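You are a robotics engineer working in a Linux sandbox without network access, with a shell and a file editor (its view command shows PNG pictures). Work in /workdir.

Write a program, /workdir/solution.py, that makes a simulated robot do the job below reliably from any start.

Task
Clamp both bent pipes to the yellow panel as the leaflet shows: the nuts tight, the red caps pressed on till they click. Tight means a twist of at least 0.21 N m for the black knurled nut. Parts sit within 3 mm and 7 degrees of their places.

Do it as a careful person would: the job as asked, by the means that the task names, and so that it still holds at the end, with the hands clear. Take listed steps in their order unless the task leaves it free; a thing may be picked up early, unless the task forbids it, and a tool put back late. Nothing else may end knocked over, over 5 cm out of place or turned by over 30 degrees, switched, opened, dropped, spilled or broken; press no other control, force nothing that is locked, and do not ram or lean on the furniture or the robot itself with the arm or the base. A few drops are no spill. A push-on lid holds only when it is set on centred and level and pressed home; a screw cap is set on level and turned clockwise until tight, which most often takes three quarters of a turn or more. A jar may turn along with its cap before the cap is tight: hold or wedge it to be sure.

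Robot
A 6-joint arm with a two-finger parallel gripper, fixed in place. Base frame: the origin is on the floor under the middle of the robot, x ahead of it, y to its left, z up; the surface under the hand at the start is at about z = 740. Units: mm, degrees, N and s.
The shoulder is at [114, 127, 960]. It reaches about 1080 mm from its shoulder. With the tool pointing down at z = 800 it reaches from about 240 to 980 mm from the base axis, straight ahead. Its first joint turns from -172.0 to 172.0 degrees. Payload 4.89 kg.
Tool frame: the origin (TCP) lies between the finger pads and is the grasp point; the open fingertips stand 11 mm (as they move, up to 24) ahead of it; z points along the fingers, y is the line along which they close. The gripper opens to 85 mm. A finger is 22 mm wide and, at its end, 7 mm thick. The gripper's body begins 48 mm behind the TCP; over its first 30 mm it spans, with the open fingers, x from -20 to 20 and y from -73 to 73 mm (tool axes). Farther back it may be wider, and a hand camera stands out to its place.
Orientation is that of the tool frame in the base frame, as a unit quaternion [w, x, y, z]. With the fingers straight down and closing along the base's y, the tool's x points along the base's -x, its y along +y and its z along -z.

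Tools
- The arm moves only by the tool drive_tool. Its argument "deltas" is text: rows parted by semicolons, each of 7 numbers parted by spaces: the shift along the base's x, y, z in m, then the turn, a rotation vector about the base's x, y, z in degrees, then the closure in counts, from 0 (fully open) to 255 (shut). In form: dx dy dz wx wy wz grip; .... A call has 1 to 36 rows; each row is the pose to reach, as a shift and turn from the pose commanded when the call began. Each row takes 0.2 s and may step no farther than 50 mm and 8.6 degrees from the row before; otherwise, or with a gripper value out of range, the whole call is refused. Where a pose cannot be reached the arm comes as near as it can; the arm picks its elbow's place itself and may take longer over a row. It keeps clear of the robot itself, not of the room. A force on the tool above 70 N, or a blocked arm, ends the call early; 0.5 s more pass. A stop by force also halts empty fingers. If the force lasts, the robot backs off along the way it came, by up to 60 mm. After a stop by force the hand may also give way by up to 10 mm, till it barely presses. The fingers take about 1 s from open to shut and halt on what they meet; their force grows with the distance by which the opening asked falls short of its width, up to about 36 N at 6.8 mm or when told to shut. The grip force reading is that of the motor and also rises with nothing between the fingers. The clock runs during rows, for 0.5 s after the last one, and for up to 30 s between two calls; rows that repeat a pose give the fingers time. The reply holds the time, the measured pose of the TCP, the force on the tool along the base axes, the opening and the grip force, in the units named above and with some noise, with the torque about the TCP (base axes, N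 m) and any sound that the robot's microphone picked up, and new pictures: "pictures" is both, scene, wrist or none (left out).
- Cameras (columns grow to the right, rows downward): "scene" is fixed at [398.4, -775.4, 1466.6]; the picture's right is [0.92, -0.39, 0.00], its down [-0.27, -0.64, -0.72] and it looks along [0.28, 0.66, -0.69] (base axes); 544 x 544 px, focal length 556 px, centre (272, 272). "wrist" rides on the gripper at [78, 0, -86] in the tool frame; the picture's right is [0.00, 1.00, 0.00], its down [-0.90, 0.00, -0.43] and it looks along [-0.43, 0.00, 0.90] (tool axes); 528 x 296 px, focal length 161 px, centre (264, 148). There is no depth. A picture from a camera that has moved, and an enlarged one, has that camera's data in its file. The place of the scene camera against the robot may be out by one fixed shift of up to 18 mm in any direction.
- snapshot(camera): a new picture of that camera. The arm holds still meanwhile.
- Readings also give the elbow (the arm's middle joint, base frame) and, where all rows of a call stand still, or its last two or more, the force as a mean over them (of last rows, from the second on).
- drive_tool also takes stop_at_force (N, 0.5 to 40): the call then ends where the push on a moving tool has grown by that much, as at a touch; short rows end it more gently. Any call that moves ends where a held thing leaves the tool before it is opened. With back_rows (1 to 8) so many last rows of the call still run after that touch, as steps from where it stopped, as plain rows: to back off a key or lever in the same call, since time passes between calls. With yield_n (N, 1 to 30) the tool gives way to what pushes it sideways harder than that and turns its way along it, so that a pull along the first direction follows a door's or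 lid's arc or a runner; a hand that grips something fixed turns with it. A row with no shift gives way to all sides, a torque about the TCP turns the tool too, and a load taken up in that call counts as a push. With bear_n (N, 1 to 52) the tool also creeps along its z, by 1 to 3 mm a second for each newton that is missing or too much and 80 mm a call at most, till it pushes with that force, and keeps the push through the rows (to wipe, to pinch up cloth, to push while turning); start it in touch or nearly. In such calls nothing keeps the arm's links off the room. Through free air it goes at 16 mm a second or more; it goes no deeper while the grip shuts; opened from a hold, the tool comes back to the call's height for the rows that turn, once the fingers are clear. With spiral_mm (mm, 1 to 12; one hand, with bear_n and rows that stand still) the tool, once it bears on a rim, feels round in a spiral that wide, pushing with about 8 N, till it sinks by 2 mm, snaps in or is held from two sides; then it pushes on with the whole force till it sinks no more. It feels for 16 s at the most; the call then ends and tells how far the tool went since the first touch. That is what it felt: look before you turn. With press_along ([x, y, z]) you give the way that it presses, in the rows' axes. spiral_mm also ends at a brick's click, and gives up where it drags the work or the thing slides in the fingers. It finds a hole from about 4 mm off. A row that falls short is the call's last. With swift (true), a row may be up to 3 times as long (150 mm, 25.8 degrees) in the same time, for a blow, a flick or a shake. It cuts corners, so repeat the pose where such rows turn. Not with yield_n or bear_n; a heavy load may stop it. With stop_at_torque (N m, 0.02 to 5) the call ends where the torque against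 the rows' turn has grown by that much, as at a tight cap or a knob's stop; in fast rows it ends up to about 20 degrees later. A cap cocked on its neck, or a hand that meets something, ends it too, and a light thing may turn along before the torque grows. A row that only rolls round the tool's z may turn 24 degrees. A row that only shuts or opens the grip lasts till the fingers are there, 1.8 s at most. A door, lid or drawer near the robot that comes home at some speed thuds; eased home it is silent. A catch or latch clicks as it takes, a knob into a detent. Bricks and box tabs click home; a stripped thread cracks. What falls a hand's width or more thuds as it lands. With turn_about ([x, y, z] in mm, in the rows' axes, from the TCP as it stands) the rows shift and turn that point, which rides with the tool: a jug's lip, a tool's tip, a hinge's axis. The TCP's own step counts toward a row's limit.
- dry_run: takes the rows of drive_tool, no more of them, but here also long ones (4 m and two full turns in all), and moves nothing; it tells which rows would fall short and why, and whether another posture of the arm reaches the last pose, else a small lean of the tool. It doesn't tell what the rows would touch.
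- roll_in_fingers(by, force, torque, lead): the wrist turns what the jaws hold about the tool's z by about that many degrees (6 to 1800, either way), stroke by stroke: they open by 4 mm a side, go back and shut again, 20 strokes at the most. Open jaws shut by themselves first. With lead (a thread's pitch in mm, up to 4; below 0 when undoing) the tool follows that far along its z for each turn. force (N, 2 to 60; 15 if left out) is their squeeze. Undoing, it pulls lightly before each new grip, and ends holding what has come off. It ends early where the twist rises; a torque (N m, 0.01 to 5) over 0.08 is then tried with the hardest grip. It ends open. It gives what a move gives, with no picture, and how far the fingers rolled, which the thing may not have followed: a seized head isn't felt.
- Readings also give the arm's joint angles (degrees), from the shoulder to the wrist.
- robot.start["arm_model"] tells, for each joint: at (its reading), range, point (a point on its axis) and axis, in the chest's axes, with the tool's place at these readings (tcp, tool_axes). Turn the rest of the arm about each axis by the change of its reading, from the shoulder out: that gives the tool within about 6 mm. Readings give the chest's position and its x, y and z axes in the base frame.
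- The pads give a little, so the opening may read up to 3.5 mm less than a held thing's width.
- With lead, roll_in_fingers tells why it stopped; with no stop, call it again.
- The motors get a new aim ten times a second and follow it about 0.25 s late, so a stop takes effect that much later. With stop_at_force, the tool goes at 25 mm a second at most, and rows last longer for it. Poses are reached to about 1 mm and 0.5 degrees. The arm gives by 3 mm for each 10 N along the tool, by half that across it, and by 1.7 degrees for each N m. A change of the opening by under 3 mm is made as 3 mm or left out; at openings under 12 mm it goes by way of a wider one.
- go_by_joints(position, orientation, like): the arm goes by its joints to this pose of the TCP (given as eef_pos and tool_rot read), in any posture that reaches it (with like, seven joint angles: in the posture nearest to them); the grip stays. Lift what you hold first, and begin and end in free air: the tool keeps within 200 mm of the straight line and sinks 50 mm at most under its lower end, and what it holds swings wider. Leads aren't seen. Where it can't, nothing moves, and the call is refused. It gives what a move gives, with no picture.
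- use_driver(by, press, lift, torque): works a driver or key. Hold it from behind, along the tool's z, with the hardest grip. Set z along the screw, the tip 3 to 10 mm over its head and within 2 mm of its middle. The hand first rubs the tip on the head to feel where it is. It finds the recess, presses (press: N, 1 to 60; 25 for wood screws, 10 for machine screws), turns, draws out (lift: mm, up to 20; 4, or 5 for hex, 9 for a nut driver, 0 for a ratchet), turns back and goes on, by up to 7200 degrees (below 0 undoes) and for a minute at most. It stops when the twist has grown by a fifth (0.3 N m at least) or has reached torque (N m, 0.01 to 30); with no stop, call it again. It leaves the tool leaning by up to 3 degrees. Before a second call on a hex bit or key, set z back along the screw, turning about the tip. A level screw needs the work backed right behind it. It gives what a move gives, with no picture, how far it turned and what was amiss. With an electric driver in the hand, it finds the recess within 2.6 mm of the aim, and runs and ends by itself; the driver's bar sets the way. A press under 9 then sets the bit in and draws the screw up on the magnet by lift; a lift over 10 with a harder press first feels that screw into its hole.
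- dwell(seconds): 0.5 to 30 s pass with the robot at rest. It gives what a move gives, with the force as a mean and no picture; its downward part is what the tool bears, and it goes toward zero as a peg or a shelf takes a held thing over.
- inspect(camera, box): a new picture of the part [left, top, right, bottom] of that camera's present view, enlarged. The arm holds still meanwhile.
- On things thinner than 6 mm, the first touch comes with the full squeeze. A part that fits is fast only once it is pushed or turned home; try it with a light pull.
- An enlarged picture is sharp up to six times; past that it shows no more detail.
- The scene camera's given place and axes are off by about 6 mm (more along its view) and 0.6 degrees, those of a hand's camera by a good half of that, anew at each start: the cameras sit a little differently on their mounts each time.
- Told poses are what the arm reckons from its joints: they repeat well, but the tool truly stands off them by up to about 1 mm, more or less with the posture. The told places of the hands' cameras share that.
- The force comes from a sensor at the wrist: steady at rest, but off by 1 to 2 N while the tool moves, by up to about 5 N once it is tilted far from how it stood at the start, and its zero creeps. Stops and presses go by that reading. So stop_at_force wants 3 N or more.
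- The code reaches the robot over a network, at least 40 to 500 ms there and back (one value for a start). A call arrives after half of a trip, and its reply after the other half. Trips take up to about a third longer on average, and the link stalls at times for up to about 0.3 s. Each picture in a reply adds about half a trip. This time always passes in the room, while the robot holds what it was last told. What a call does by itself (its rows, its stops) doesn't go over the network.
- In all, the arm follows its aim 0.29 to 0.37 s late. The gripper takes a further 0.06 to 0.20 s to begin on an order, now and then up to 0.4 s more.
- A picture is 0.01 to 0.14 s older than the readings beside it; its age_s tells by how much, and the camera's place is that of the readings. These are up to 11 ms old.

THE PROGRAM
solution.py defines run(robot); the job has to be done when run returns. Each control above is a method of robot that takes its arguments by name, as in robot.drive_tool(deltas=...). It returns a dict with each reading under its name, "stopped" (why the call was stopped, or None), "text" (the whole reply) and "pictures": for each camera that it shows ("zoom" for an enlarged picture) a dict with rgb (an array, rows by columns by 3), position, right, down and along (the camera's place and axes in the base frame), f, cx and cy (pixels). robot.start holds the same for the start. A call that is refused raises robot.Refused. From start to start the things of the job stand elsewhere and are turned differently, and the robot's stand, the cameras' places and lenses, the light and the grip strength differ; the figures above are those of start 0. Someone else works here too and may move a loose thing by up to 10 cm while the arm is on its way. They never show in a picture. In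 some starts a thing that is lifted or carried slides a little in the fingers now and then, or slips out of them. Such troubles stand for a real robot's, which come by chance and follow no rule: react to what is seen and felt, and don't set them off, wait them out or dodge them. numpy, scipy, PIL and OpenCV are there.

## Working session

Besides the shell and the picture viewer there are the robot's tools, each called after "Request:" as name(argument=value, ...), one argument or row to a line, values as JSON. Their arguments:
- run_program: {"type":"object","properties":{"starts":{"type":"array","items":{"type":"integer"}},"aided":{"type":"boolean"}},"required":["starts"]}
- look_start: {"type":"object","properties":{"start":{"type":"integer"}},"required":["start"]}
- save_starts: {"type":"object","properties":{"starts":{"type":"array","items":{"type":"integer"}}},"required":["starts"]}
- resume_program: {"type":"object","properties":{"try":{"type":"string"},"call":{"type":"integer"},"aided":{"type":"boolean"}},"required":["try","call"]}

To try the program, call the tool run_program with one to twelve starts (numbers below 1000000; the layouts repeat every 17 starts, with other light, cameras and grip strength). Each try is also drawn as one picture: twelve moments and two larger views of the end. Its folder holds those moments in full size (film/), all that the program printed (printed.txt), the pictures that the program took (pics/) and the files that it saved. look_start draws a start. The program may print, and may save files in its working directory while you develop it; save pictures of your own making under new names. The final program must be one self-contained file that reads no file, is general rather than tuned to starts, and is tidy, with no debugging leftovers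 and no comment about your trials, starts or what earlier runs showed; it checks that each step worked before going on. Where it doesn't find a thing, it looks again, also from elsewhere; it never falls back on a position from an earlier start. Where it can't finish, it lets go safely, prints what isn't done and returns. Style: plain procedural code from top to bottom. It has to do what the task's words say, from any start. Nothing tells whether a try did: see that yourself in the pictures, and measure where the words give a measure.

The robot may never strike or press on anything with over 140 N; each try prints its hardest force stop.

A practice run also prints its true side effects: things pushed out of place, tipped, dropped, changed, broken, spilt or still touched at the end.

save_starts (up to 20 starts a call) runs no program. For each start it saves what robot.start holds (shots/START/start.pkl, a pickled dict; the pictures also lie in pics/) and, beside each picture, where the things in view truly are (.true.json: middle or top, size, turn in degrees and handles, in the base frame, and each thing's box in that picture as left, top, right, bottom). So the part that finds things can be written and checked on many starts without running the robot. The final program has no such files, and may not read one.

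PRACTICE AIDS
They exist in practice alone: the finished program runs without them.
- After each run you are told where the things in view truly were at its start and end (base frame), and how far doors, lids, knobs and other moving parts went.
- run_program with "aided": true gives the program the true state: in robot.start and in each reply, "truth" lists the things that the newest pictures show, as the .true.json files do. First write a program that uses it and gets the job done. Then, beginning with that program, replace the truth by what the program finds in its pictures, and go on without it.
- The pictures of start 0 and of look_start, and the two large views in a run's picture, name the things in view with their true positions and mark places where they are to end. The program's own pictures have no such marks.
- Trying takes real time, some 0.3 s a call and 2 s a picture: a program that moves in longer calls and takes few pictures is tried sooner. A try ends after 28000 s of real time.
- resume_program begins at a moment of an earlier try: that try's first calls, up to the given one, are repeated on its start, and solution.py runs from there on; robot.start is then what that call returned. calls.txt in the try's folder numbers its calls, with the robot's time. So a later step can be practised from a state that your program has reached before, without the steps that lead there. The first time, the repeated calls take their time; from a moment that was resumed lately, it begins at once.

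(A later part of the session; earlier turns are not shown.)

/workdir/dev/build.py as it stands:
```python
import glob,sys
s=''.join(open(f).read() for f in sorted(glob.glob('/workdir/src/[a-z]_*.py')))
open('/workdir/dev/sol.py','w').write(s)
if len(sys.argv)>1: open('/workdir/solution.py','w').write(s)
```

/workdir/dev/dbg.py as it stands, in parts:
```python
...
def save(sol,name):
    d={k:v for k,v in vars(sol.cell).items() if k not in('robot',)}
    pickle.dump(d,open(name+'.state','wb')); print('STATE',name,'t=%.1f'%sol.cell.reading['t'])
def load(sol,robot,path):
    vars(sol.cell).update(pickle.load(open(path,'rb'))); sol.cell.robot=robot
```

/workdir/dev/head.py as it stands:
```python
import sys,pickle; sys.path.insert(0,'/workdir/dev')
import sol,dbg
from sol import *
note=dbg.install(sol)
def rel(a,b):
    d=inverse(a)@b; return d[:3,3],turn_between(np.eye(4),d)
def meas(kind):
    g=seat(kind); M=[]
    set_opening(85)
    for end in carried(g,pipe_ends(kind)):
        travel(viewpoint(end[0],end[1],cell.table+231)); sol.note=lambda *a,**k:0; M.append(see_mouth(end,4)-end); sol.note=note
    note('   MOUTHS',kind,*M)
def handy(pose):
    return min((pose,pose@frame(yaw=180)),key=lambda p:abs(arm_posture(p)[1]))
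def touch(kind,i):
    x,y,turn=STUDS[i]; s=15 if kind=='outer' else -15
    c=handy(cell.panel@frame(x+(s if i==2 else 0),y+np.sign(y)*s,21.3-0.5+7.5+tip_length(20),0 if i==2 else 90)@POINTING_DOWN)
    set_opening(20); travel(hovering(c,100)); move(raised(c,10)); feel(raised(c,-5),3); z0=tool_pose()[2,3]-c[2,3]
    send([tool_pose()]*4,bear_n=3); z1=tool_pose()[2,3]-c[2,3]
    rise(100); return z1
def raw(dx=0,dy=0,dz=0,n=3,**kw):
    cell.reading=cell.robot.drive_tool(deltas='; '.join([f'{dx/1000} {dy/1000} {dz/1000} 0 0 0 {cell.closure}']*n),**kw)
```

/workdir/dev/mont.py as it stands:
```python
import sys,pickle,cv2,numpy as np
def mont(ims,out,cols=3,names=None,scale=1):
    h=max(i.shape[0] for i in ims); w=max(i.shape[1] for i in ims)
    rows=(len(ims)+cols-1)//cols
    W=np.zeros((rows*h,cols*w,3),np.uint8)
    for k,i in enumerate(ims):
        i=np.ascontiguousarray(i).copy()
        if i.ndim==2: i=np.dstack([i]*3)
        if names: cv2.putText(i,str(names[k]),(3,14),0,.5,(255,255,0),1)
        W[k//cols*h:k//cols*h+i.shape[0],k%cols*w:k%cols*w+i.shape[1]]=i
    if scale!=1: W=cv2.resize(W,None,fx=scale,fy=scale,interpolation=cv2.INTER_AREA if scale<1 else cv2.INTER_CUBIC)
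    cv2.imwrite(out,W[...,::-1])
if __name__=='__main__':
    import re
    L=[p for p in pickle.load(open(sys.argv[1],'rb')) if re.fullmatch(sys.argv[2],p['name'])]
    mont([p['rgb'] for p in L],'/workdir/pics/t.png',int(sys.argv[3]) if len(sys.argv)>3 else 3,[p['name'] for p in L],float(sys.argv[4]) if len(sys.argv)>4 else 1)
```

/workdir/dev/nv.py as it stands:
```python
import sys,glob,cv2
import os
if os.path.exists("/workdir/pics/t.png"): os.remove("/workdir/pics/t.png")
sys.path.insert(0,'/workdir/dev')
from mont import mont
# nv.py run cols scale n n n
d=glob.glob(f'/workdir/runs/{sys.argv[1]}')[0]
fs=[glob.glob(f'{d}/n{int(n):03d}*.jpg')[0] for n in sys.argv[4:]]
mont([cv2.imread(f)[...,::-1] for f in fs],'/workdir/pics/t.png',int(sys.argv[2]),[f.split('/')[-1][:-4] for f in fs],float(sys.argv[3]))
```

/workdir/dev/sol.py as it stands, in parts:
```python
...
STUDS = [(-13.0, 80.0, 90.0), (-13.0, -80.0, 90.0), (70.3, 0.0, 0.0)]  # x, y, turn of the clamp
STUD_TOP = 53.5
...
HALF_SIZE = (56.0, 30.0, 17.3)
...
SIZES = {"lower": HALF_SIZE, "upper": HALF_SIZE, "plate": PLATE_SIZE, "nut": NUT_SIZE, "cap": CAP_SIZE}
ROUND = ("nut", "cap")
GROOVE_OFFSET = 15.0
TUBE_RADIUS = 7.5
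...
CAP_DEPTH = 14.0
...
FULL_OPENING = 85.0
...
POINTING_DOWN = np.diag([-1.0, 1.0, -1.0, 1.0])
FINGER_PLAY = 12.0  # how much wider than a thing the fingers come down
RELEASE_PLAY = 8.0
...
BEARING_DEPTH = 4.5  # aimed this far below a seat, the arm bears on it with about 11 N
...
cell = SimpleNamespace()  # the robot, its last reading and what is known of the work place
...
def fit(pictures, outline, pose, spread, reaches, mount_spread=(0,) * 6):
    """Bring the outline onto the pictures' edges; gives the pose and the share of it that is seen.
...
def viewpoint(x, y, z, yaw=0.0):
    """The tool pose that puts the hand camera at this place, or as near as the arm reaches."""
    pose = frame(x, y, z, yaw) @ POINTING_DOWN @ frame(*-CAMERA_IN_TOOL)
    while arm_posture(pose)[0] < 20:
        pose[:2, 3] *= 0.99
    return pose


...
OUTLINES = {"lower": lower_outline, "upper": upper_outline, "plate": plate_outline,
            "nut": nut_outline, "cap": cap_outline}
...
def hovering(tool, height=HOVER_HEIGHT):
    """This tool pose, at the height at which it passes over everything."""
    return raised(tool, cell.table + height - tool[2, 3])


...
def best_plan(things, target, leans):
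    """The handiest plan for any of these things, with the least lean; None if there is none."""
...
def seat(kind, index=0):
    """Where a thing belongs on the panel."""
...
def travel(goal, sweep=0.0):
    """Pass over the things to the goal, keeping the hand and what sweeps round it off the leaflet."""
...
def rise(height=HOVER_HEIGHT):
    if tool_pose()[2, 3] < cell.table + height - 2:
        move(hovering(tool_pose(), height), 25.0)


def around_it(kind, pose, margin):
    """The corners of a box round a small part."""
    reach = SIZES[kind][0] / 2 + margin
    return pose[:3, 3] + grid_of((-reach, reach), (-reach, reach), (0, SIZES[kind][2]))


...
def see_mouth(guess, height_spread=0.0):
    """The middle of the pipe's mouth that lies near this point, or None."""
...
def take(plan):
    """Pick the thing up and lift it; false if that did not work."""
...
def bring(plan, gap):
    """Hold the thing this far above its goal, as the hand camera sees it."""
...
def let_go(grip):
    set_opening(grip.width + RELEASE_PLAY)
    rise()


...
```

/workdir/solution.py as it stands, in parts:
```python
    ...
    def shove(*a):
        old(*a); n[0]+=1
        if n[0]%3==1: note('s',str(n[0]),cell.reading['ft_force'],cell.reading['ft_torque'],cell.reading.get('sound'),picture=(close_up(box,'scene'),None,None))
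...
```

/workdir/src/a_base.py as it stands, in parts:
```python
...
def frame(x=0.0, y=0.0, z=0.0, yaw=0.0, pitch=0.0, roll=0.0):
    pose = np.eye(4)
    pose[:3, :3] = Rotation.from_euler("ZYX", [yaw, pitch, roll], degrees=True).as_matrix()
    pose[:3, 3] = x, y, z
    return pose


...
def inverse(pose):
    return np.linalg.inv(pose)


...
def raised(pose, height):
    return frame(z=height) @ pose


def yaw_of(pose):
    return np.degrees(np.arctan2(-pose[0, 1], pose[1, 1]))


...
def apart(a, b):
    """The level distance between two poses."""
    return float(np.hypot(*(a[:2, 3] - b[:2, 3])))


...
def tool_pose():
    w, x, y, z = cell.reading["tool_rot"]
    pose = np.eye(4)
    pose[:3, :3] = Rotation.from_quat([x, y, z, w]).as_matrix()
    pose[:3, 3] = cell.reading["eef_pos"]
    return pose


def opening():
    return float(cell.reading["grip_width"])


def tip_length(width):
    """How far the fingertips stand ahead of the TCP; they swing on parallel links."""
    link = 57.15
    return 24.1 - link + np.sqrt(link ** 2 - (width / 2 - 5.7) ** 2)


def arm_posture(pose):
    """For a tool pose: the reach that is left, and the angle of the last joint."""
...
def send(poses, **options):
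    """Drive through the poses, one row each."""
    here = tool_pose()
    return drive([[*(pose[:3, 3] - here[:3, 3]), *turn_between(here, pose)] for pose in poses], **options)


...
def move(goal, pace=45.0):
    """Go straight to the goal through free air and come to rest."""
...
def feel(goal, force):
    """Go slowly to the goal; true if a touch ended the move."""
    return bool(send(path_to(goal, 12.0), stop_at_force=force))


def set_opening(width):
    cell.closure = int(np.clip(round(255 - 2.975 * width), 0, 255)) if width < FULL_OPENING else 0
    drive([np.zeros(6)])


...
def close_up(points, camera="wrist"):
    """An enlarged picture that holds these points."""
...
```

View /workdir/pics/t.png

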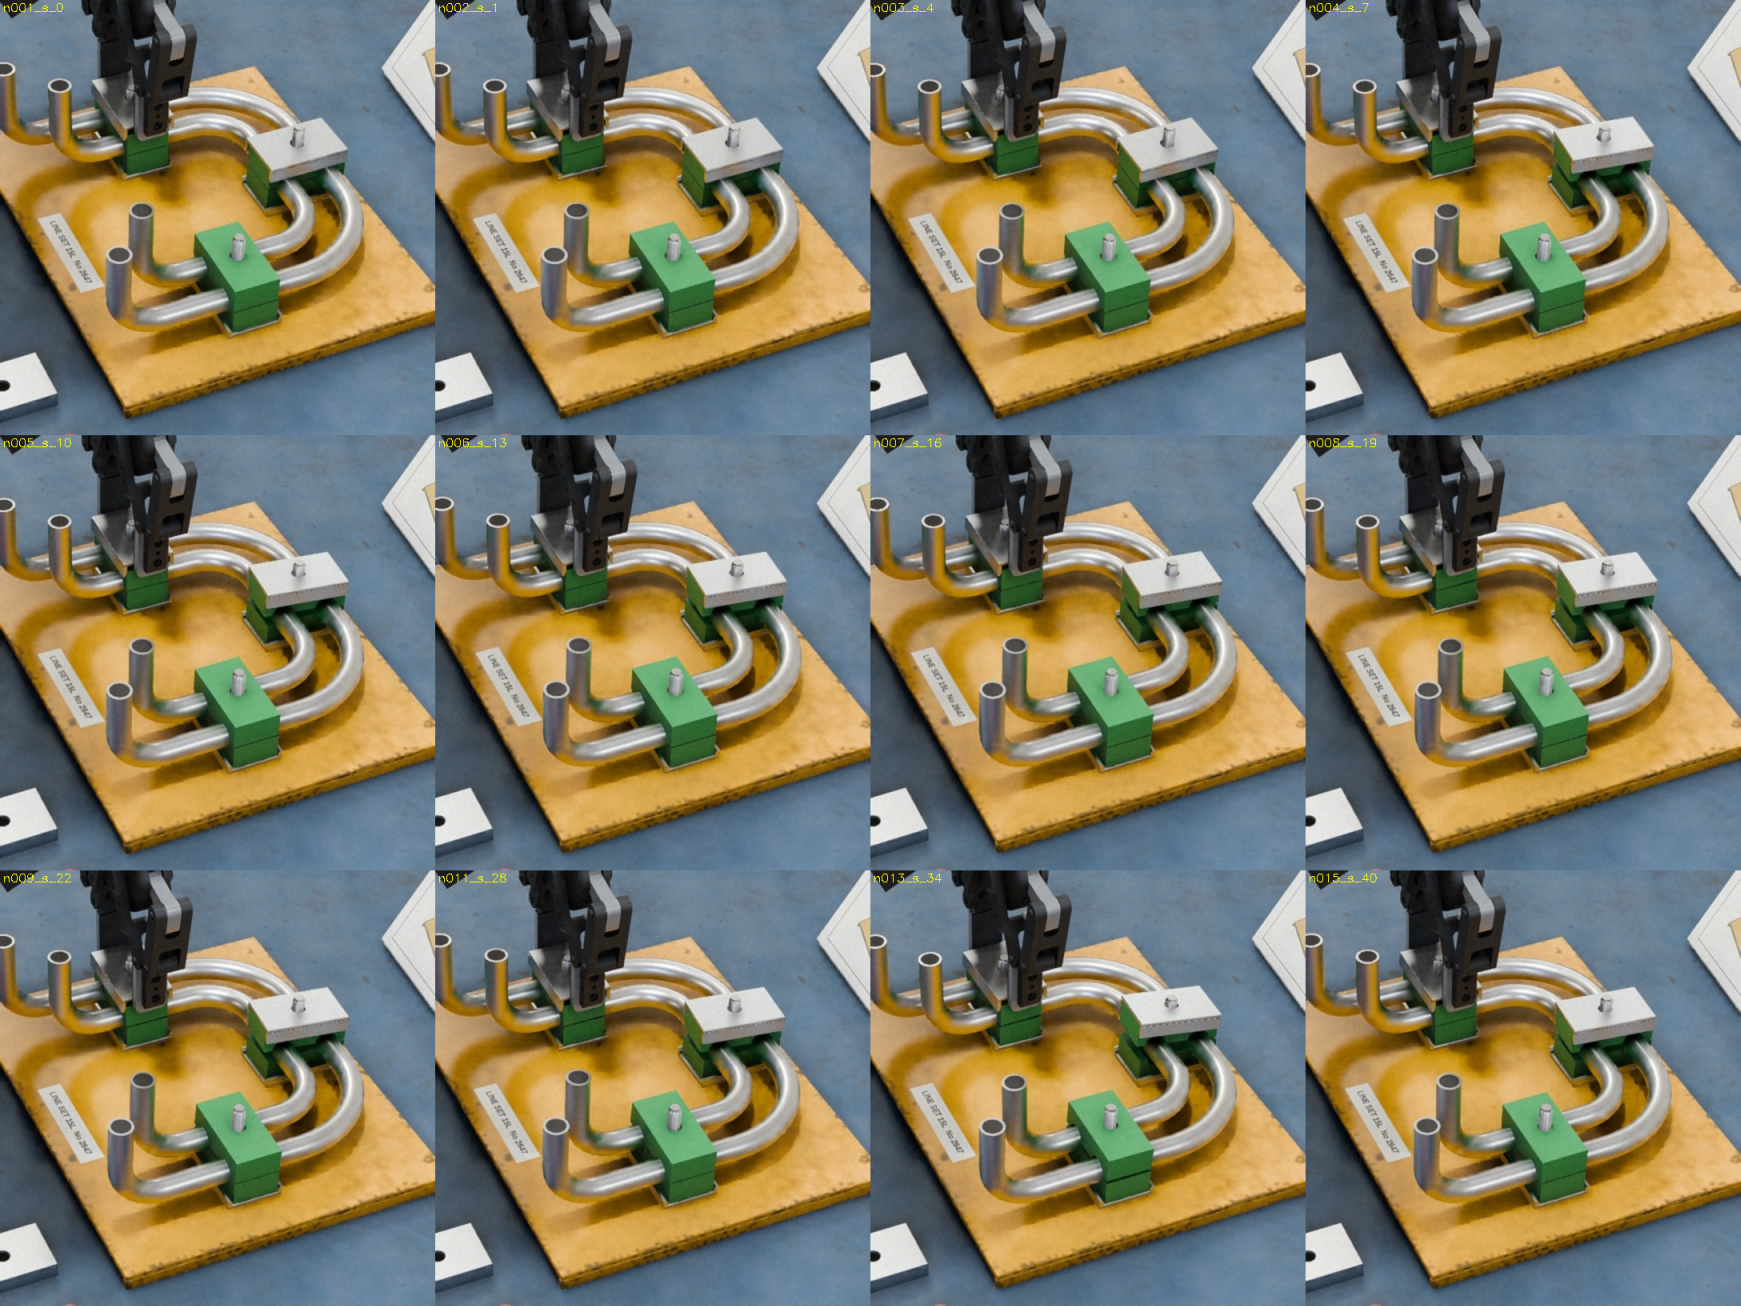

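```bash
cd /workdir && tail -1 runs/032_start0/calls.txt; cat > src/f_fit.py <<'EOF'


# ---------------------------------------------------------------- seating things

def work_in(home, across, span):
    """Bear on a thing and drag it to and fro until it drops into its seat; tells whether it did.

    The tool touches the thing, and stands at home once that is seated. The seats have sharp rims,
    on which a straight push does not centre anything."""
    height = lambda: tool_pose()[2, 3] - home[2, 3]
    shove((0, 0, -height() - BEARING_DEPTH))
    twists = iter([0.0, 0.8, -1.6, 2.4, -3.2] + [1.6, -1.6] * 20)
    offset, step, lowest = 0.0, 1.2, height()
    log = [height()]
    for count in range(30):
        if height() < 0.5 + 0.03 * count:
            break
        twist = 0.0
        if height() > lowest + 0.6 or offset * np.sign(step) >= span:
            step, lowest, twist = -step, height(), next(twists)
            log.append("R")
        lowest = min(lowest, height())
        offset += step
        shove(step * across, twist)
        log.append(height())
    seated = height() < 1.5
    note("work in", seated, offset, " ".join(x if x == "R" else "%.1f" % x for x in log))
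    shove((0, 0, BEARING_DEPTH - 0.5))
    if offset:
        shove(-offset * across)
    return seated


def pointing_at(spot, width):
    """The tool pose with the fingertips on either side of this spot along its y, the handier way round."""
    poses = [spot @ frame(z=tip_length(width), yaw=yaw) @ POINTING_DOWN for yaw in (0, 180)]
    return min(poses, key=lambda pose: abs(arm_posture(pose)[1]))


def come_down(home, width, force=4):
    """Bring the fingers, opened this wide, down to a tool pose or until they touch."""
    rise()
    set_opening(width)
    travel(hovering(home))
    move(raised(home, 25), 25.0)
    return feel(home, force)


def touch(spot, width):
    """Set the fingertips on top of something; gives the tool's pose if it were level with the spot."""
    home = pointing_at(spot, width)
    come_down(raised(home, -4), width)
    return home


def bed_pipe(kind):
    """Work the pipe into its three grooves with the fingertips."""
    seated = []
    for index in (2, 0, 1):
        outward = GROOVE_OFFSET * (1 if kind == "outer" else -1) * (-1 if STUDS[index][1] < 0 else 1)
        crown = seat("upper", index) @ frame(outward, 0, TUBE_RADIUS)
        seated.append(work_in(touch(crown, 20), crown[:3, 0], 10))
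    rise()
    return all(seated)


def sits(kind, index):
    """Whether the hand camera sees the part on its seat."""
    goal = seat(kind, index)
    rise()
    set_opening(FULL_OPENING)
    if apart(tool_pose(), goal) > 10:
        travel(hovering(pointing_at(frame(*goal[:3, 3]), FULL_OPENING)))
    picture = close_up(around_it(kind, goal, 10))
    pose, support = fit([picture], OUTLINES[kind], goal, (2, 2, 3, 0, 0, 0 if kind in ROUND else 3), (3, 2, 1.5, 1, 0.7))
    error = inverse(goal) @ pose
    note("sits", kind, index, support, error[:3, 3], yaw_of(error), picture=(picture, OUTLINES[kind], pose))
    return support > 0.5 and abs(error[2, 3]) < 1.3 and abs(yaw_of(error)) < 2


def reseat(kind, index):
    """Square an upper half, with its plate if it has one, and work it down onto the pipes again."""
    upper = seat("upper", index)
    length = HALF_SIZE[0]
    grasp = pointing_at(upper @ frame(z=7, yaw=90), length)
    come_down(grasp, length + 20)
    set_opening(0)
    set_opening(length + 20)
    home = touch(seat(kind, index) @ frame(z=SIZES[kind][2], yaw=90), 35)
    excess = tool_pose()[2, 3] - home[2, 3]
    note("excess", excess)
    if excess > 1.2:
        come_down(grasp, length + FINGER_PLAY)
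        set_opening(0)
        work_in(raised(tool_pose(), -excess), upper[:3, 0], 4.5)
        set_opening(length + RELEASE_PLAY)
    rise()
EOF
python3 dev/build.py
cat dev/head.py > solution.py; cat >> solution.py <<'EOF'
def run(robot):
    dbg.load(sol,robot,'/workdir/runs/032_start0/plate1.state'); cell.reading=robot.dwell(seconds=.5)
    for i in (2,0,1):
        for k in range(3):
            if sits('plate',i): break
            reseat('plate',i)
        kind='nut'
        pl=best_plan([x for x in cell.loose if x.kind==kind],seat(kind,i),(0,8,16,24,32))
        if not take(pl): print('take failed'); return
        if not bring(pl,cell.panel[2,3]+STUD_TOP+6-pl.goal[2,3]): print('bring failed'); return
        home=pl.goal@inverse(pl.grip.held)
        hit=feel(raised(home,-3),5)
        note('down',hit,tool_pose()[:3,3]-home[:3,3],cell.reading['ft_force'])
        for k in range(5):
            cell.reading=r=robot.roll_in_fingers(by=1800,force=20,torque=0.3,lead=1.25)
            note('rolled',r['fingers rolled'],r['stopped'],r.get('sound'),tool_pose()[:3,3]-home[:3,3],opening())
            if r['stopped']: break
        print(r['text'],list(r))
        set_opening(44); sits('nut',i)
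        pl.thing.pose=pl.goal; cell.fitted.append(pl.thing); dbg.save(sol,f'{kind}{i}')
    meas('outer'); meas('inner'); dbg.save(sol,'nuts')
EOF
```

```text
369 556.3 s inspect
```

Request:
resume_program(
  try="032_start0",
  call=369,
)

```text
start 0: the program ran to its end; ended at 1281 s after 144 calls; force stops 0; side effects: none; picture: runs/034_start0/film.png
truly, at the start (base frame, mm): 
truly, at the end (base frame, mm): green clamp shell middle [756.0, 2.0, 763.0], turned -90.0 degrees; green clamp shell middle [839.0, -77.0, 781.0], turned 180.0 degrees; steel cover plate middle [756.0, 3.0, 786.0], turned 90.0 degrees; green clamp shell middle [755.0, -158.0, 763.0], turned -90.0 degrees; green clamp shell middle [756.0, 2.0, 781.0], turned 90.0 degrees; steel cover plate middle [755.0, -157.0, 786.0], turned -91.0 degrees; green clamp shell middle [839.0, -77.0, 763.0], turned 180.0 degrees; green clamp shell middle [755.0, -158.0, 781.0], turned -91.0 degrees; steel cover plate middle [839.0, -78.0, 786.0], turned 180.0 degrees; large bent pipe middle [762.0, -78.0, 797.0], turned -91.0 degrees; small bent pipe middle [761.0, -78.0, 797.0], turned -90.0 degrees; black knurled nut middle [756.0, 3.0, 799.0], turned -145.0 degrees; black knurled nut middle [839.0, -78.0, 799.0], turned 11.0 degrees; black knurled nut middle [755.0, -157.0, 799.0], turned -57.0 degrees; red pipe cap middle [606.0, -26.0, 749.0], turned 111.0 degrees; red pipe cap middle [537.0, -136.0, 749.0], turned -56.0 degrees
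ut 0.64 [-1.32  0.15  0.61] [0.01 1.33 0.  ] [n009]
 882.8 down True [-0.03  0.06 12.92] [0.6, 1.0, 0.7] 
 950.1 rolled 1050.00 None None [ 2.07 -0.24  9.42] 44.40 
1013.7 rolled 900.00 None None [ 1.87 -0.14  6.72] 44.40 
1060.7 rolled 381.00 the twist at the wrist rose to the torque asked for None [2.57 0.16 5.32] 44.40 
t: 1060.7
eef_pos: [756.2, 3.0, 825.9]
tool_rot: [0.012, 0.194, 0.981, -0.01]
ft_force: [0.5, 0.7, -0.7]
mean force: [0.29, 0.74, -0.61]
ft_torque: [-0.09, 0.04, -0.01]
grip_width: 44.4
grasp_force: 0.0
joint angles: [-10.5, 37.8, 0.0, 88.1, 127.4, 91.1, 11.8]
elbow: [318.0, -41.0, 1296.0]
chest position: [0.1, 0.1, 960.1]
chest axes: [[1.0, 0.0, 0.0], [0.0, 1.0, 0.0], [0.0, 0.0, 1.0]]
fingers rolled: 381.0
strokes: 5
stopped: the twist at the wrist rose to the torque asked for ['stopped', 'text', 't', 'eef_pos', 'tool_rot', 'ft_force', 'mean force', 'ft_torque', 'grip_width', 'grasp_force', 'joint angles', 'elbow', 'chest position', 'chest axes', 'fingers rolled', 'strokes', 'pictures']
1064.8 sits nut 0 0.89 [ 0.41 -0.52  2.75] 0.00 [n010]
STATE nut0 t=1064.8
1067.9 sits plate 1 0.88 [-0.32 -0.87  0.18] -0.85 [n011]
1072.0 look nut 0.72 0.70 [ 1.61 -1.34] [n012]
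1080.1 gripped 29.70 35.40 [0.7, 0.8, -0.1] 
1086.9 in hand nut 0.68 [-0.86  0.7  -0.05] [0.01 0.85 0.  ] [n013]
1089.6 down True [ 0.33  0.48 10.76] [-0.1, 1.1, -0.9] 
1156.2 rolled 1040.00 None None [0.73 0.38 9.16] 44.40 
1219.8 rolled 900.00 None None [0.93 0.28 5.66] 44.40 
1266.3 rolled 381.00 the twist at the wrist rose to the torque asked for None [0.53 0.68 5.86] 44.40 
t: 1266.3
eef_pos: [754.6, -156.8, 825.3]
tool_rot: [-0.003, 0.213, 0.977, -0.004]
ft_force: [0.5, 0.7, 0.1]
mean force: [0.73, 0.68, 0.28]
ft_torque: [-0.1, 0.06, -0.01]
grip_width: 44.4
grasp_force: 0.1
joint angles: [-23.4, 40.2, 0.0, 83.3, 123.2, 90.5, 1.2]
elbow: [314.9, -103.1, 1285.0]
chest position: [0.1, 0.1, 960.1]
chest axes: [[1.0, 0.0, 0.0], [0.0, 1.0, 0.0], [0.0, 0.0, 1.0]]
fingers rolled: 381.0
strokes: 5
stopped: the twist at the wrist rose to the torque asked for ['stopped', 'text', 't', 'eef_pos', 'tool_rot', 'ft_force', 'mean force', 'ft_torque', 'grip_width', 'grasp_force', 'joint angles', 'elbow', 'chest position', 'chest axes', 'fingers rolled', 'strokes', 'pictures']
1270.5 sits nut 1 0.85 [0.68 0.49 2.54] 0.00 [n014]
STATE nut1 t=1270.5
1276.0    MOUTHS outer [ 1.22  0.34 -0.11] [-0.63  0.48 -0.32] 
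1281.2    MOUTHS inner [0.74 0.05 0.33] [-0.43  0.39  0.32] 
STATE nuts t=1281.2
```

```bash
cd /workdir && grep -v "mouth 1.00" runs/034_start0/printed.txt | cut -c1-250
```

```text
 560.0 sits plate 2 0.14 [-0.25  0.21  2.6 ] 0.60 [n001]
 579.3 excess 3.37 
 603.5 work in True 2.40 1.4 1.1 1.1 1.1 1.1 R 1.1 1.1 1.0 1.1 2.2 R 2.1 2.0 -0.6 
 611.7 sits plate 2 0.64 [ 0.95 -0.6   2.48] 1.16 [n002]
 629.9 excess 3.17 
 643.2 work in True 2.40 2.5 2.4 -0.7 
 651.7 sits plate 2 0.81 [1.43 0.3  0.04] 0.25 [n003]
 657.2 look nut 0.71 0.67 [ 1.24 -1.2 ] [n004]
 664.5 gripped 30.10 35.40 [0.9, 0.6, 0.4] 
 672.3 in hand nut 0.54 [-0.71 -0.61  0.1 ] [-0.02  0.83  0.  ] [n005]
 675.0 down True [-0.15  0.12 13.52] [1.4, 0.6, 0.1] 
 743.1 rolled 1050.00 None None [ 2.15 -0.38 10.32] 44.40 
 806.7 rolled 900.00 None None [ 1.95 -0.28  8.02] 44.40 
 853.8 rolled 381.00 the twist at the wrist rose to the torque asked for None [ 1.85 -0.28  7.12] 44.80 
t: 853.8
eef_pos: [839.2, -77.4, 826.6]
tool_rot: [-0.001, 0.21, 0.978, -0.002]
ft_force: [0.8, 1.0, -0.3]
mean force: [0.78, 1.01, -0.12]
ft_torque: [-0.14, 0.1, -0.01]
grip_width: 44.8
grasp_force: 0.1
joint angles: [-15.4, 48.7, 0.0, 67.2, 115.8, 90.3, 8.8]
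elbow: [369.9, -78.0, 1240.1]
chest position: [0.1, 0.1, 960.1]
chest axes: [[1.0, 0.0, 0.0], [0.0, 1.0, 0.0], [0.0, 0.0, 1.0]]
fingers rolled: 381.0
strokes: 5
stopped: the twist at the wrist rose to the torque asked for ['stopped', 'text', 't', 'eef_pos', 'tool_rot', 'ft_force', 'mean force', 'ft_torque', 'grip_width', 'grasp_force', 'joint angles', 'elbow', 'chest position', 'chest axes', 'fingers rolled'
 858.0 sits nut 2 0.82 [0.71 0.35 2.19] -0.00 [n006]
STATE nut2 t=858.0
 860.9 sits plate 0 0.79 [-0.25 -1.58  0.16] 0.06 [n007]
 865.7 look nut 0.76 0.66 [-0.51 -1.5 ] [n008]
 872.8 gripped 29.70 35.50 [0.5, 0.9, 1.0] 
 880.1 in hand nut 0.64 [-1.32  0.15  0.61] [0.01 1.33 0.  ] [n009]
 882.8 down True [-0.03  0.06 12.92] [0.6, 1.0, 0.7] 
 950.1 rolled 1050.00 None None [ 2.07 -0.24  9.42] 44.40 
1013.7 rolled 900.00 None None [ 1.87 -0.14  6.72] 44.40 
1060.7 rolled 381.00 the twist at the wrist rose to the torque asked for None [2.57 0.16 5.32] 44.40 
t: 1060.7
eef_pos: [756.2, 3.0, 825.9]
tool_rot: [0.012, 0.194, 0.981, -0.01]
ft_force: [0.5, 0.7, -0.7]
mean force: [0.29, 0.74, -0.61]
ft_torque: [-0.09, 0.04, -0.01]
grip_width: 44.4
grasp_force: 0.0
joint angles: [-10.5, 37.8, 0.0, 88.1, 127.4, 91.1, 11.8]
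elbow: [318.0, -41.0, 1296.0]
chest position: [0.1, 0.1, 960.1]
chest axes: [[1.0, 0.0, 0.0], [0.0, 1.0, 0.0], [0.0, 0.0, 1.0]]
fingers rolled: 381.0
strokes: 5
stopped: the twist at the wrist rose to the torque asked for ['stopped', 'text', 't', 'eef_pos', 'tool_rot', 'ft_force', 'mean force', 'ft_torque', 'grip_width', 'grasp_force', 'joint angles', 'elbow', 'chest position', 'chest axes', 'fingers rolled'
1064.8 sits nut 0 0.89 [ 0.41 -0.52  2.75] 0.00 [n010]
STATE nut0 t=1064.8
1067.9 sits plate 1 0.88 [-0.32 -0.87  0.18] -0.85 [n011]
1072.0 look nut 0.72 0.70 [ 1.61 -1.34] [n012]
1080.1 gripped 29.70 35.40 [0.7, 0.8, -0.1] 
1086.9 in hand nut 0.68 [-0.86  0.7  -0.05] [0.01 0.85 0.  ] [n013]
1089.6 down True [ 0.33  0.48 10.76] [-0.1, 1.1, -0.9] 
1156.2 rolled 1040.00 None None [0.73 0.38 9.16] 44.40 
1219.8 rolled 900.00 None None [0.93 0.28 5.66] 44.40 
1266.3 rolled 381.00 the twist at the wrist rose to the torque asked for None [0.53 0.68 5.86] 44.40 
t: 1266.3
eef_pos: [754.6, -156.8, 825.3]
tool_rot: [-0.003, 0.213, 0.977, -0.004]
ft_force: [0.5, 0.7, 0.1]
mean force: [0.73, 0.68, 0.28]
ft_torque: [-0.1, 0.06, -0.01]
grip_width: 44.4
grasp_force: 0.1
joint angles: [-23.4, 40.2, 0.0, 83.3, 123.2, 90.5, 1.2]
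elbow: [314.9, -103.1, 1285.0]
chest position: [0.1, 0.1, 960.1]
chest axes: [[1.0, 0.0, 0.0], [0.0, 1.0, 0.0], [0.0, 0.0, 1.0]]
fingers rolled: 381.0
strokes: 5
stopped: the twist at the wrist rose to the torque asked for ['stopped', 'text', 't', 'eef_pos', 'tool_rot', 'ft_force', 'mean force', 'ft_torque', 'grip_width', 'grasp_force', 'joint angles', 'elbow', 'chest position', 'chest axes', 'fingers rolled'
1270.5 sits nut 1 0.85 [0.68 0.49 2.54] 0.00 [n014]
STATE nut1 t=1270.5
1276.0    MOUTHS outer [ 1.22  0.34 -0.11] [-0.63  0.48 -0.32] 
1281.2    MOUTHS inner [0.74 0.05 0.33] [-0.43  0.39  0.32] 
STATE nuts t=1281.2
```

```bash
cd /workdir && python3 dev/nv.py '034*' 3 1.1 4 5 6 8 9 10; cat dev/off.py
```

```text
import sys,json,glob,pickle; sys.path.insert(0,'/workdir/dev')
import sol
from sol import *
from mont import mont
np.set_printoptions(precision=2,suppress=True,linewidth=200)
MOUNT0=np.eye(4); MOUNT0[:3,:3]=Rotation.from_euler('xyz',[-25.47,0,90],degrees=True).as_matrix(); MOUNT0[:3,3]=[77.5,-.1,-86.6]
cell.mounts={'wrist':np.eye(4),'scene':np.eye(4)}
cell.reading=dict(tool_rot=[0,0,1,0],eef_pos=[0,0,2000],grip_width=85)
def loadpic(f,camera='wrist',width=85):
    d=json.load(open(f[:-4]+'.json')); d['rgb']=cv2.imread(f)[...,::-1]
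    p=as_picture(d,camera); p.opening=width
    if camera=='wrist': p.tool=p.told@inverse(MOUNT0)
    return p
def overlay(p,items=(),pts=None):
    im=np.clip(p.image,0,255).astype(np.uint8).copy()
    for outline,pose in items:
        E=visible_outline(p,outline,pose)
        for u,v in project(p,carried(pose,E[:,:3])): cv2.circle(im,(int((u-.5)*16),int((v-.5)*16)),13,(255,0,255),-1,cv2.LINE_AA,4)
    if pts is not None:
        for u,v in project(p,pts): cv2.circle(im,(int((u-.5)*16),int((v-.5)*16)),24,(0,255,255),-1,cv2.LINE_AA,4)
    return im
def loadsv(f):
    d=pickle.load(open(f,'rb'))
    for p in d['pics']: p.image=p.image.astype(np.float32)
    cell.panel,cell.table,cell.mounts=d['panel'],d['table'],d['mounts']
    return d['pics']
```

View /workdir/pics/t.png

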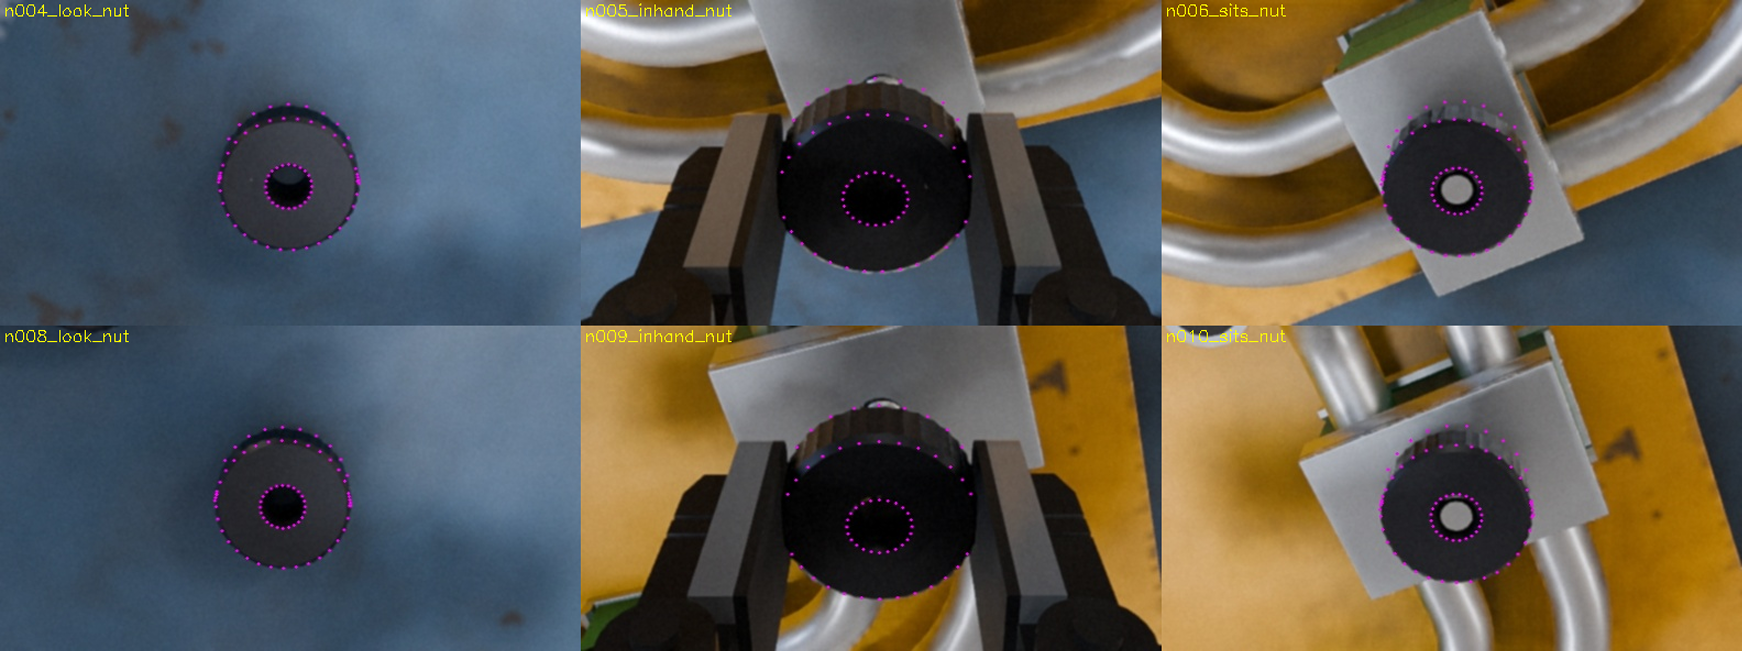

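```bash
cd /workdir && tail -1 runs/034_start0/calls.txt; cat dev/head.py > solution.py; cat >> solution.py <<'EOF'
def h(spot,w,name):
    home=touch(spot,w); send([tool_pose()]*4,bear_n=4); note('height',name,tool_pose()[2,3]-home[2,3],opening(),cell.reading['ft_force'])
def run(robot):
    dbg.load(sol,robot,'/workdir/runs/034_start0/nuts.state'); cell.reading=robot.dwell(seconds=.5)
    h(cell.panel@frame(-45,0,0),20,'panel')
    h(seat('nut',0)@frame(z=16),14,'nut vs 55.6')
    h(seat('nut',0)@frame(yaw=90),40,'plate vs 39.6')
    cap=[x for x in cell.loose if x.kind=='cap'][0]
    h(frame(*cap.pose[:3,3])@frame(z=17),4,'cap vs 17')
    rise(); set_opening(85)
    kind='cap'; i=0
    g=seat(kind,i); end=g[:3,3]+(0,0,CAP_DEPTH)
    travel(viewpoint(end[0],end[1],cell.table+231)); m=see_mouth(end,2); g[:3,3]+=m-end
    pl=best_plan([x for x in cell.loose if x.kind==kind],g,(0,8,16,24,32))
    if not take(pl): print('take failed'); return
    if not bring(pl,CAP_DEPTH+8): print('bring failed'); return
    home=pl.goal@inverse(pl.grip.held); dbg.save(sol,'capheld'); pickle.dump(pl,open('pl.pkl','wb'))
    N=lambda s:note(s,tool_pose()[:3,3]-home[:3,3],cell.reading['ft_force'],opening(),cell.reading['grasp_force'],cell.reading['stopped'],[l for l in cell.reading['text'].split('\n') if 'click' in l or 'sound' in l or 'heard' in l],picture=(close_up(around_it('cap',tool_pose()@pl.grip.held,10)),cap_outline,tool_pose()@pl.grip.held))
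    feel(raised(home,-3),4); N('touch')
    for k in range(9):
        shove((0,0,-2)); N('push')
        if cell.reading['ft_force'][2]>40: break
    shove((0,0,0.3*cell.reading['ft_force'][2])); let_go(pl.grip)
    note('after',picture=(close_up(around_it('cap',g,10),'scene'),cap_outline,g))
EOF
```

```text
513 1281.2 s inspect
```

Request:
resume_program(
  try="034_start0",
  call=513,
)

```text
start 0: the program crashed; ended at 1282 s after 1 calls; force stops 0; side effects: none; picture: runs/035_start0/film.png
truly, at the start (base frame, mm): 
truly, at the end (base frame, mm): green clamp shell middle [756.0, 2.0, 763.0], turned -90.0 degrees; green clamp shell middle [839.0, -77.0, 781.0], turned 180.0 degrees; steel cover plate middle [756.0, 3.0, 786.0], turned 90.0 degrees; green clamp shell middle [755.0, -158.0, 763.0], turned -90.0 degrees; green clamp shell middle [756.0, 2.0, 781.0], turned 90.0 degrees; steel cover plate middle [755.0, -157.0, 786.0], turned -91.0 degrees; green clamp shell middle [839.0, -77.0, 763.0], turned 180.0 degrees; green clamp shell middle [755.0, -158.0, 781.0], turned -91.0 degrees; steel cover plate middle [839.0, -78.0, 786.0], turned 180.0 degrees; large bent pipe middle [762.0, -78.0, 797.0], turned -91.0 degrees; small bent pipe middle [761.0, -78.0, 797.0], turned -90.0 degrees; black knurled nut middle [756.0, 3.0, 799.0], turned -145.0 degrees; black knurled nut middle [839.0, -78.0, 799.0], turned 11.0 degrees; black knurled nut middle [755.0, -157.0, 799.0], turned -57.0 degrees; red pipe cap middle [606.0, -26.0, 749.0], turned 111.0 degrees; red pipe cap middle [537.0, -136.0, 749.0], turned -56.0 degrees
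Traceback (most recent call last):
  File "solution.py", line 27, in run
    h(cell.panel@frame(-45,0,0),20,'panel')
    ~^^^^^^^^^^^^^^^^^^^^^^^^^^^^^^^^^^^^^^
  File "solution.py", line 24, in h
    home=touch(spot,w); send([tool_pose()]*4,bear_n=4); note('height',name,tool_pose()[2,3]-home[2,3],opening(),cell.reading['ft_force'])
  File "solution.py", line 16, in touch
    x,y,turn=STUDS[i]; s=15 if kind=='outer' else -15
             ~~~~~^^^
IndexError: list index out of range
```

```bash
cd /workdir && cut -c1-250 runs/035_start0/printed.txt
```

```text
Traceback (most recent call last):
  File "solution.py", line 27, in run
    h(cell.panel@frame(-45,0,0),20,'panel')
    ~^^^^^^^^^^^^^^^^^^^^^^^^^^^^^^^^^^^^^^
  File "solution.py", line 24, in h
    home=touch(spot,w); send([tool_pose()]*4,bear_n=4); note('height',name,tool_pose()[2,3]-home[2,3],opening(),cell.reading['ft_force'])
  File "solution.py", line 16, in touch
    x,y,turn=STUDS[i]; s=15 if kind=='outer' else -15
             ~~~~~^^^
IndexError: list index out of range
```

```bash
cd /workdir && sed -i 's/^def touch(kind,i):/def touch_tube(kind,i):/' dev/head.py solution.py
```

```text
(no output)
```

Request:
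resume_program(
  try="034_start0",
  call=513,
)

```text
start 0: the program ran to its end; ended at 1380 s after 69 calls; force stops 0; side effects: none; picture: runs/036_start0/film.png
truly, at the start (base frame, mm): 
truly, at the end (base frame, mm): green clamp shell middle [756.0, 2.0, 763.0], turned -90.0 degrees; green clamp shell middle [839.0, -77.0, 781.0], turned 180.0 degrees; steel cover plate middle [756.0, 3.0, 786.0], turned 90.0 degrees; green clamp shell middle [755.0, -158.0, 763.0], turned -90.0 degrees; green clamp shell middle [756.0, 2.0, 781.0], turned 90.0 degrees; steel cover plate middle [755.0, -157.0, 786.0], turned -91.0 degrees; green clamp shell middle [839.0, -77.0, 763.0], turned 180.0 degrees; green clamp shell middle [755.0, -158.0, 781.0], turned -91.0 degrees; steel cover plate middle [839.0, -78.0, 786.0], turned 180.0 degrees; large bent pipe middle [762.0, -78.0, 797.0], turned -91.0 degrees; small bent pipe middle [761.0, -78.0, 797.0], turned -90.0 degrees; black knurled nut middle [756.0, 3.0, 799.0], turned -144.0 degrees; black knurled nut middle [839.0, -78.0, 799.0], turned 11.0 degrees; black knurled nut middle [755.0, -157.0, 799.0], turned -57.0 degrees; red pipe cap middle [606.0, -26.0, 749.0], turned 111.0 degrees; red pipe cap middle [537.0, -139.0, 749.0], turned -56.0 degrees
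1291.2 height panel 0.40 19.90 [-0.7, 0.9, 4.5] 
1304.1 height nut vs 55.6 -0.84 14.00 [-0.3, 0.7, 4.5] 
1317.0 height plate vs 39.6 -0.04 39.90 [-0.6, 1.0, 4.4] 
1330.2 height cap vs 17 0.06 0.00 [0.1, -0.2, 2.3] 
1338.4 mouth 1.00 [0.81 0.   0.32] [n001]
1344.8 look cap 0.81 0.54 [1.04 0.13] [n002]
1352.7 gripped 20.60 24.00 [0.2, -0.4, 0.2] 
1360.2 in hand cap 0.58 [ 0.66 -0.06 -0.25] [ 0.01  1.02 -0.  ] [n003]
STATE capheld t=1361.6
1363.0 touch [ 0.05  0.19 11.52] [0.5, 0.5, 0.4] 20.60 24.90 stopped in row 3: the force on the tool changed by as much as was asked; the commanded pose now lies on the row's line, as far along as the tool got [] [n004]
1364.2 push [-0.05 -0.11 10.52] [0.9, 0.7, 0.3] 20.60 24.10 None [] [n005]
1365.4 push [-0.05 -0.11  8.32] [0.4, 0.3, 0.0] 20.60 24.00 None [] [n006]
1366.6 push [-0.05 -0.11  6.32] [0.6, 0.3, 0.2] 20.60 24.70 None [] [n007]
1367.8 push [0.15 0.19 4.22] [0.4, 0.3, 0.2] 20.60 24.30 None [] [n008]
1369.0 push [0.15 0.09 2.82] [0.5, 0.5, 1.8] 20.60 24.30 None [] [n009]
1370.4 push [ 0.25 -0.01  2.72] [-0.6, 0.8, 6.9] 20.60 24.20 None [] [n010]
1371.6 push [ 0.35 -0.01  2.62] [-2.4, 1.3, 11.4] 20.60 24.60 None [] [n011]
1372.8 push [ 0.35 -0.11  2.52] [-3.4, 1.6, 16.2] 20.60 24.80 None [] [n012]
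1374.0 push [ 0.35 -0.11  2.52] [-4.0, 1.3, 18.3] 20.60 24.70 None [] [n013]
1379.7 after [n014]
```

```bash
cd /workdir && cut -c1-250 runs/036_start0/printed.txt
```

```text
1291.2 height panel 0.40 19.90 [-0.7, 0.9, 4.5] 
1304.1 height nut vs 55.6 -0.84 14.00 [-0.3, 0.7, 4.5] 
1317.0 height plate vs 39.6 -0.04 39.90 [-0.6, 1.0, 4.4] 
1330.2 height cap vs 17 0.06 0.00 [0.1, -0.2, 2.3] 
1338.4 mouth 1.00 [0.81 0.   0.32] [n001]
1344.8 look cap 0.81 0.54 [1.04 0.13] [n002]
1352.7 gripped 20.60 24.00 [0.2, -0.4, 0.2] 
1360.2 in hand cap 0.58 [ 0.66 -0.06 -0.25] [ 0.01  1.02 -0.  ] [n003]
STATE capheld t=1361.6
1363.0 touch [ 0.05  0.19 11.52] [0.5, 0.5, 0.4] 20.60 24.90 stopped in row 3: the force on the tool changed by as much as was asked; the commanded pose now lies on the row's line, as far along as the tool got [] [n004]
1364.2 push [-0.05 -0.11 10.52] [0.9, 0.7, 0.3] 20.60 24.10 None [] [n005]
1365.4 push [-0.05 -0.11  8.32] [0.4, 0.3, 0.0] 20.60 24.00 None [] [n006]
1366.6 push [-0.05 -0.11  6.32] [0.6, 0.3, 0.2] 20.60 24.70 None [] [n007]
1367.8 push [0.15 0.19 4.22] [0.4, 0.3, 0.2] 20.60 24.30 None [] [n008]
1369.0 push [0.15 0.09 2.82] [0.5, 0.5, 1.8] 20.60 24.30 None [] [n009]
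1370.4 push [ 0.25 -0.01  2.72] [-0.6, 0.8, 6.9] 20.60 24.20 None [] [n010]
1371.6 push [ 0.35 -0.01  2.62] [-2.4, 1.3, 11.4] 20.60 24.60 None [] [n011]
1372.8 push [ 0.35 -0.11  2.52] [-3.4, 1.6, 16.2] 20.60 24.80 None [] [n012]
1374.0 push [ 0.35 -0.11  2.52] [-4.0, 1.3, 18.3] 20.60 24.70 None [] [n013]
1379.7 after [n014]
```

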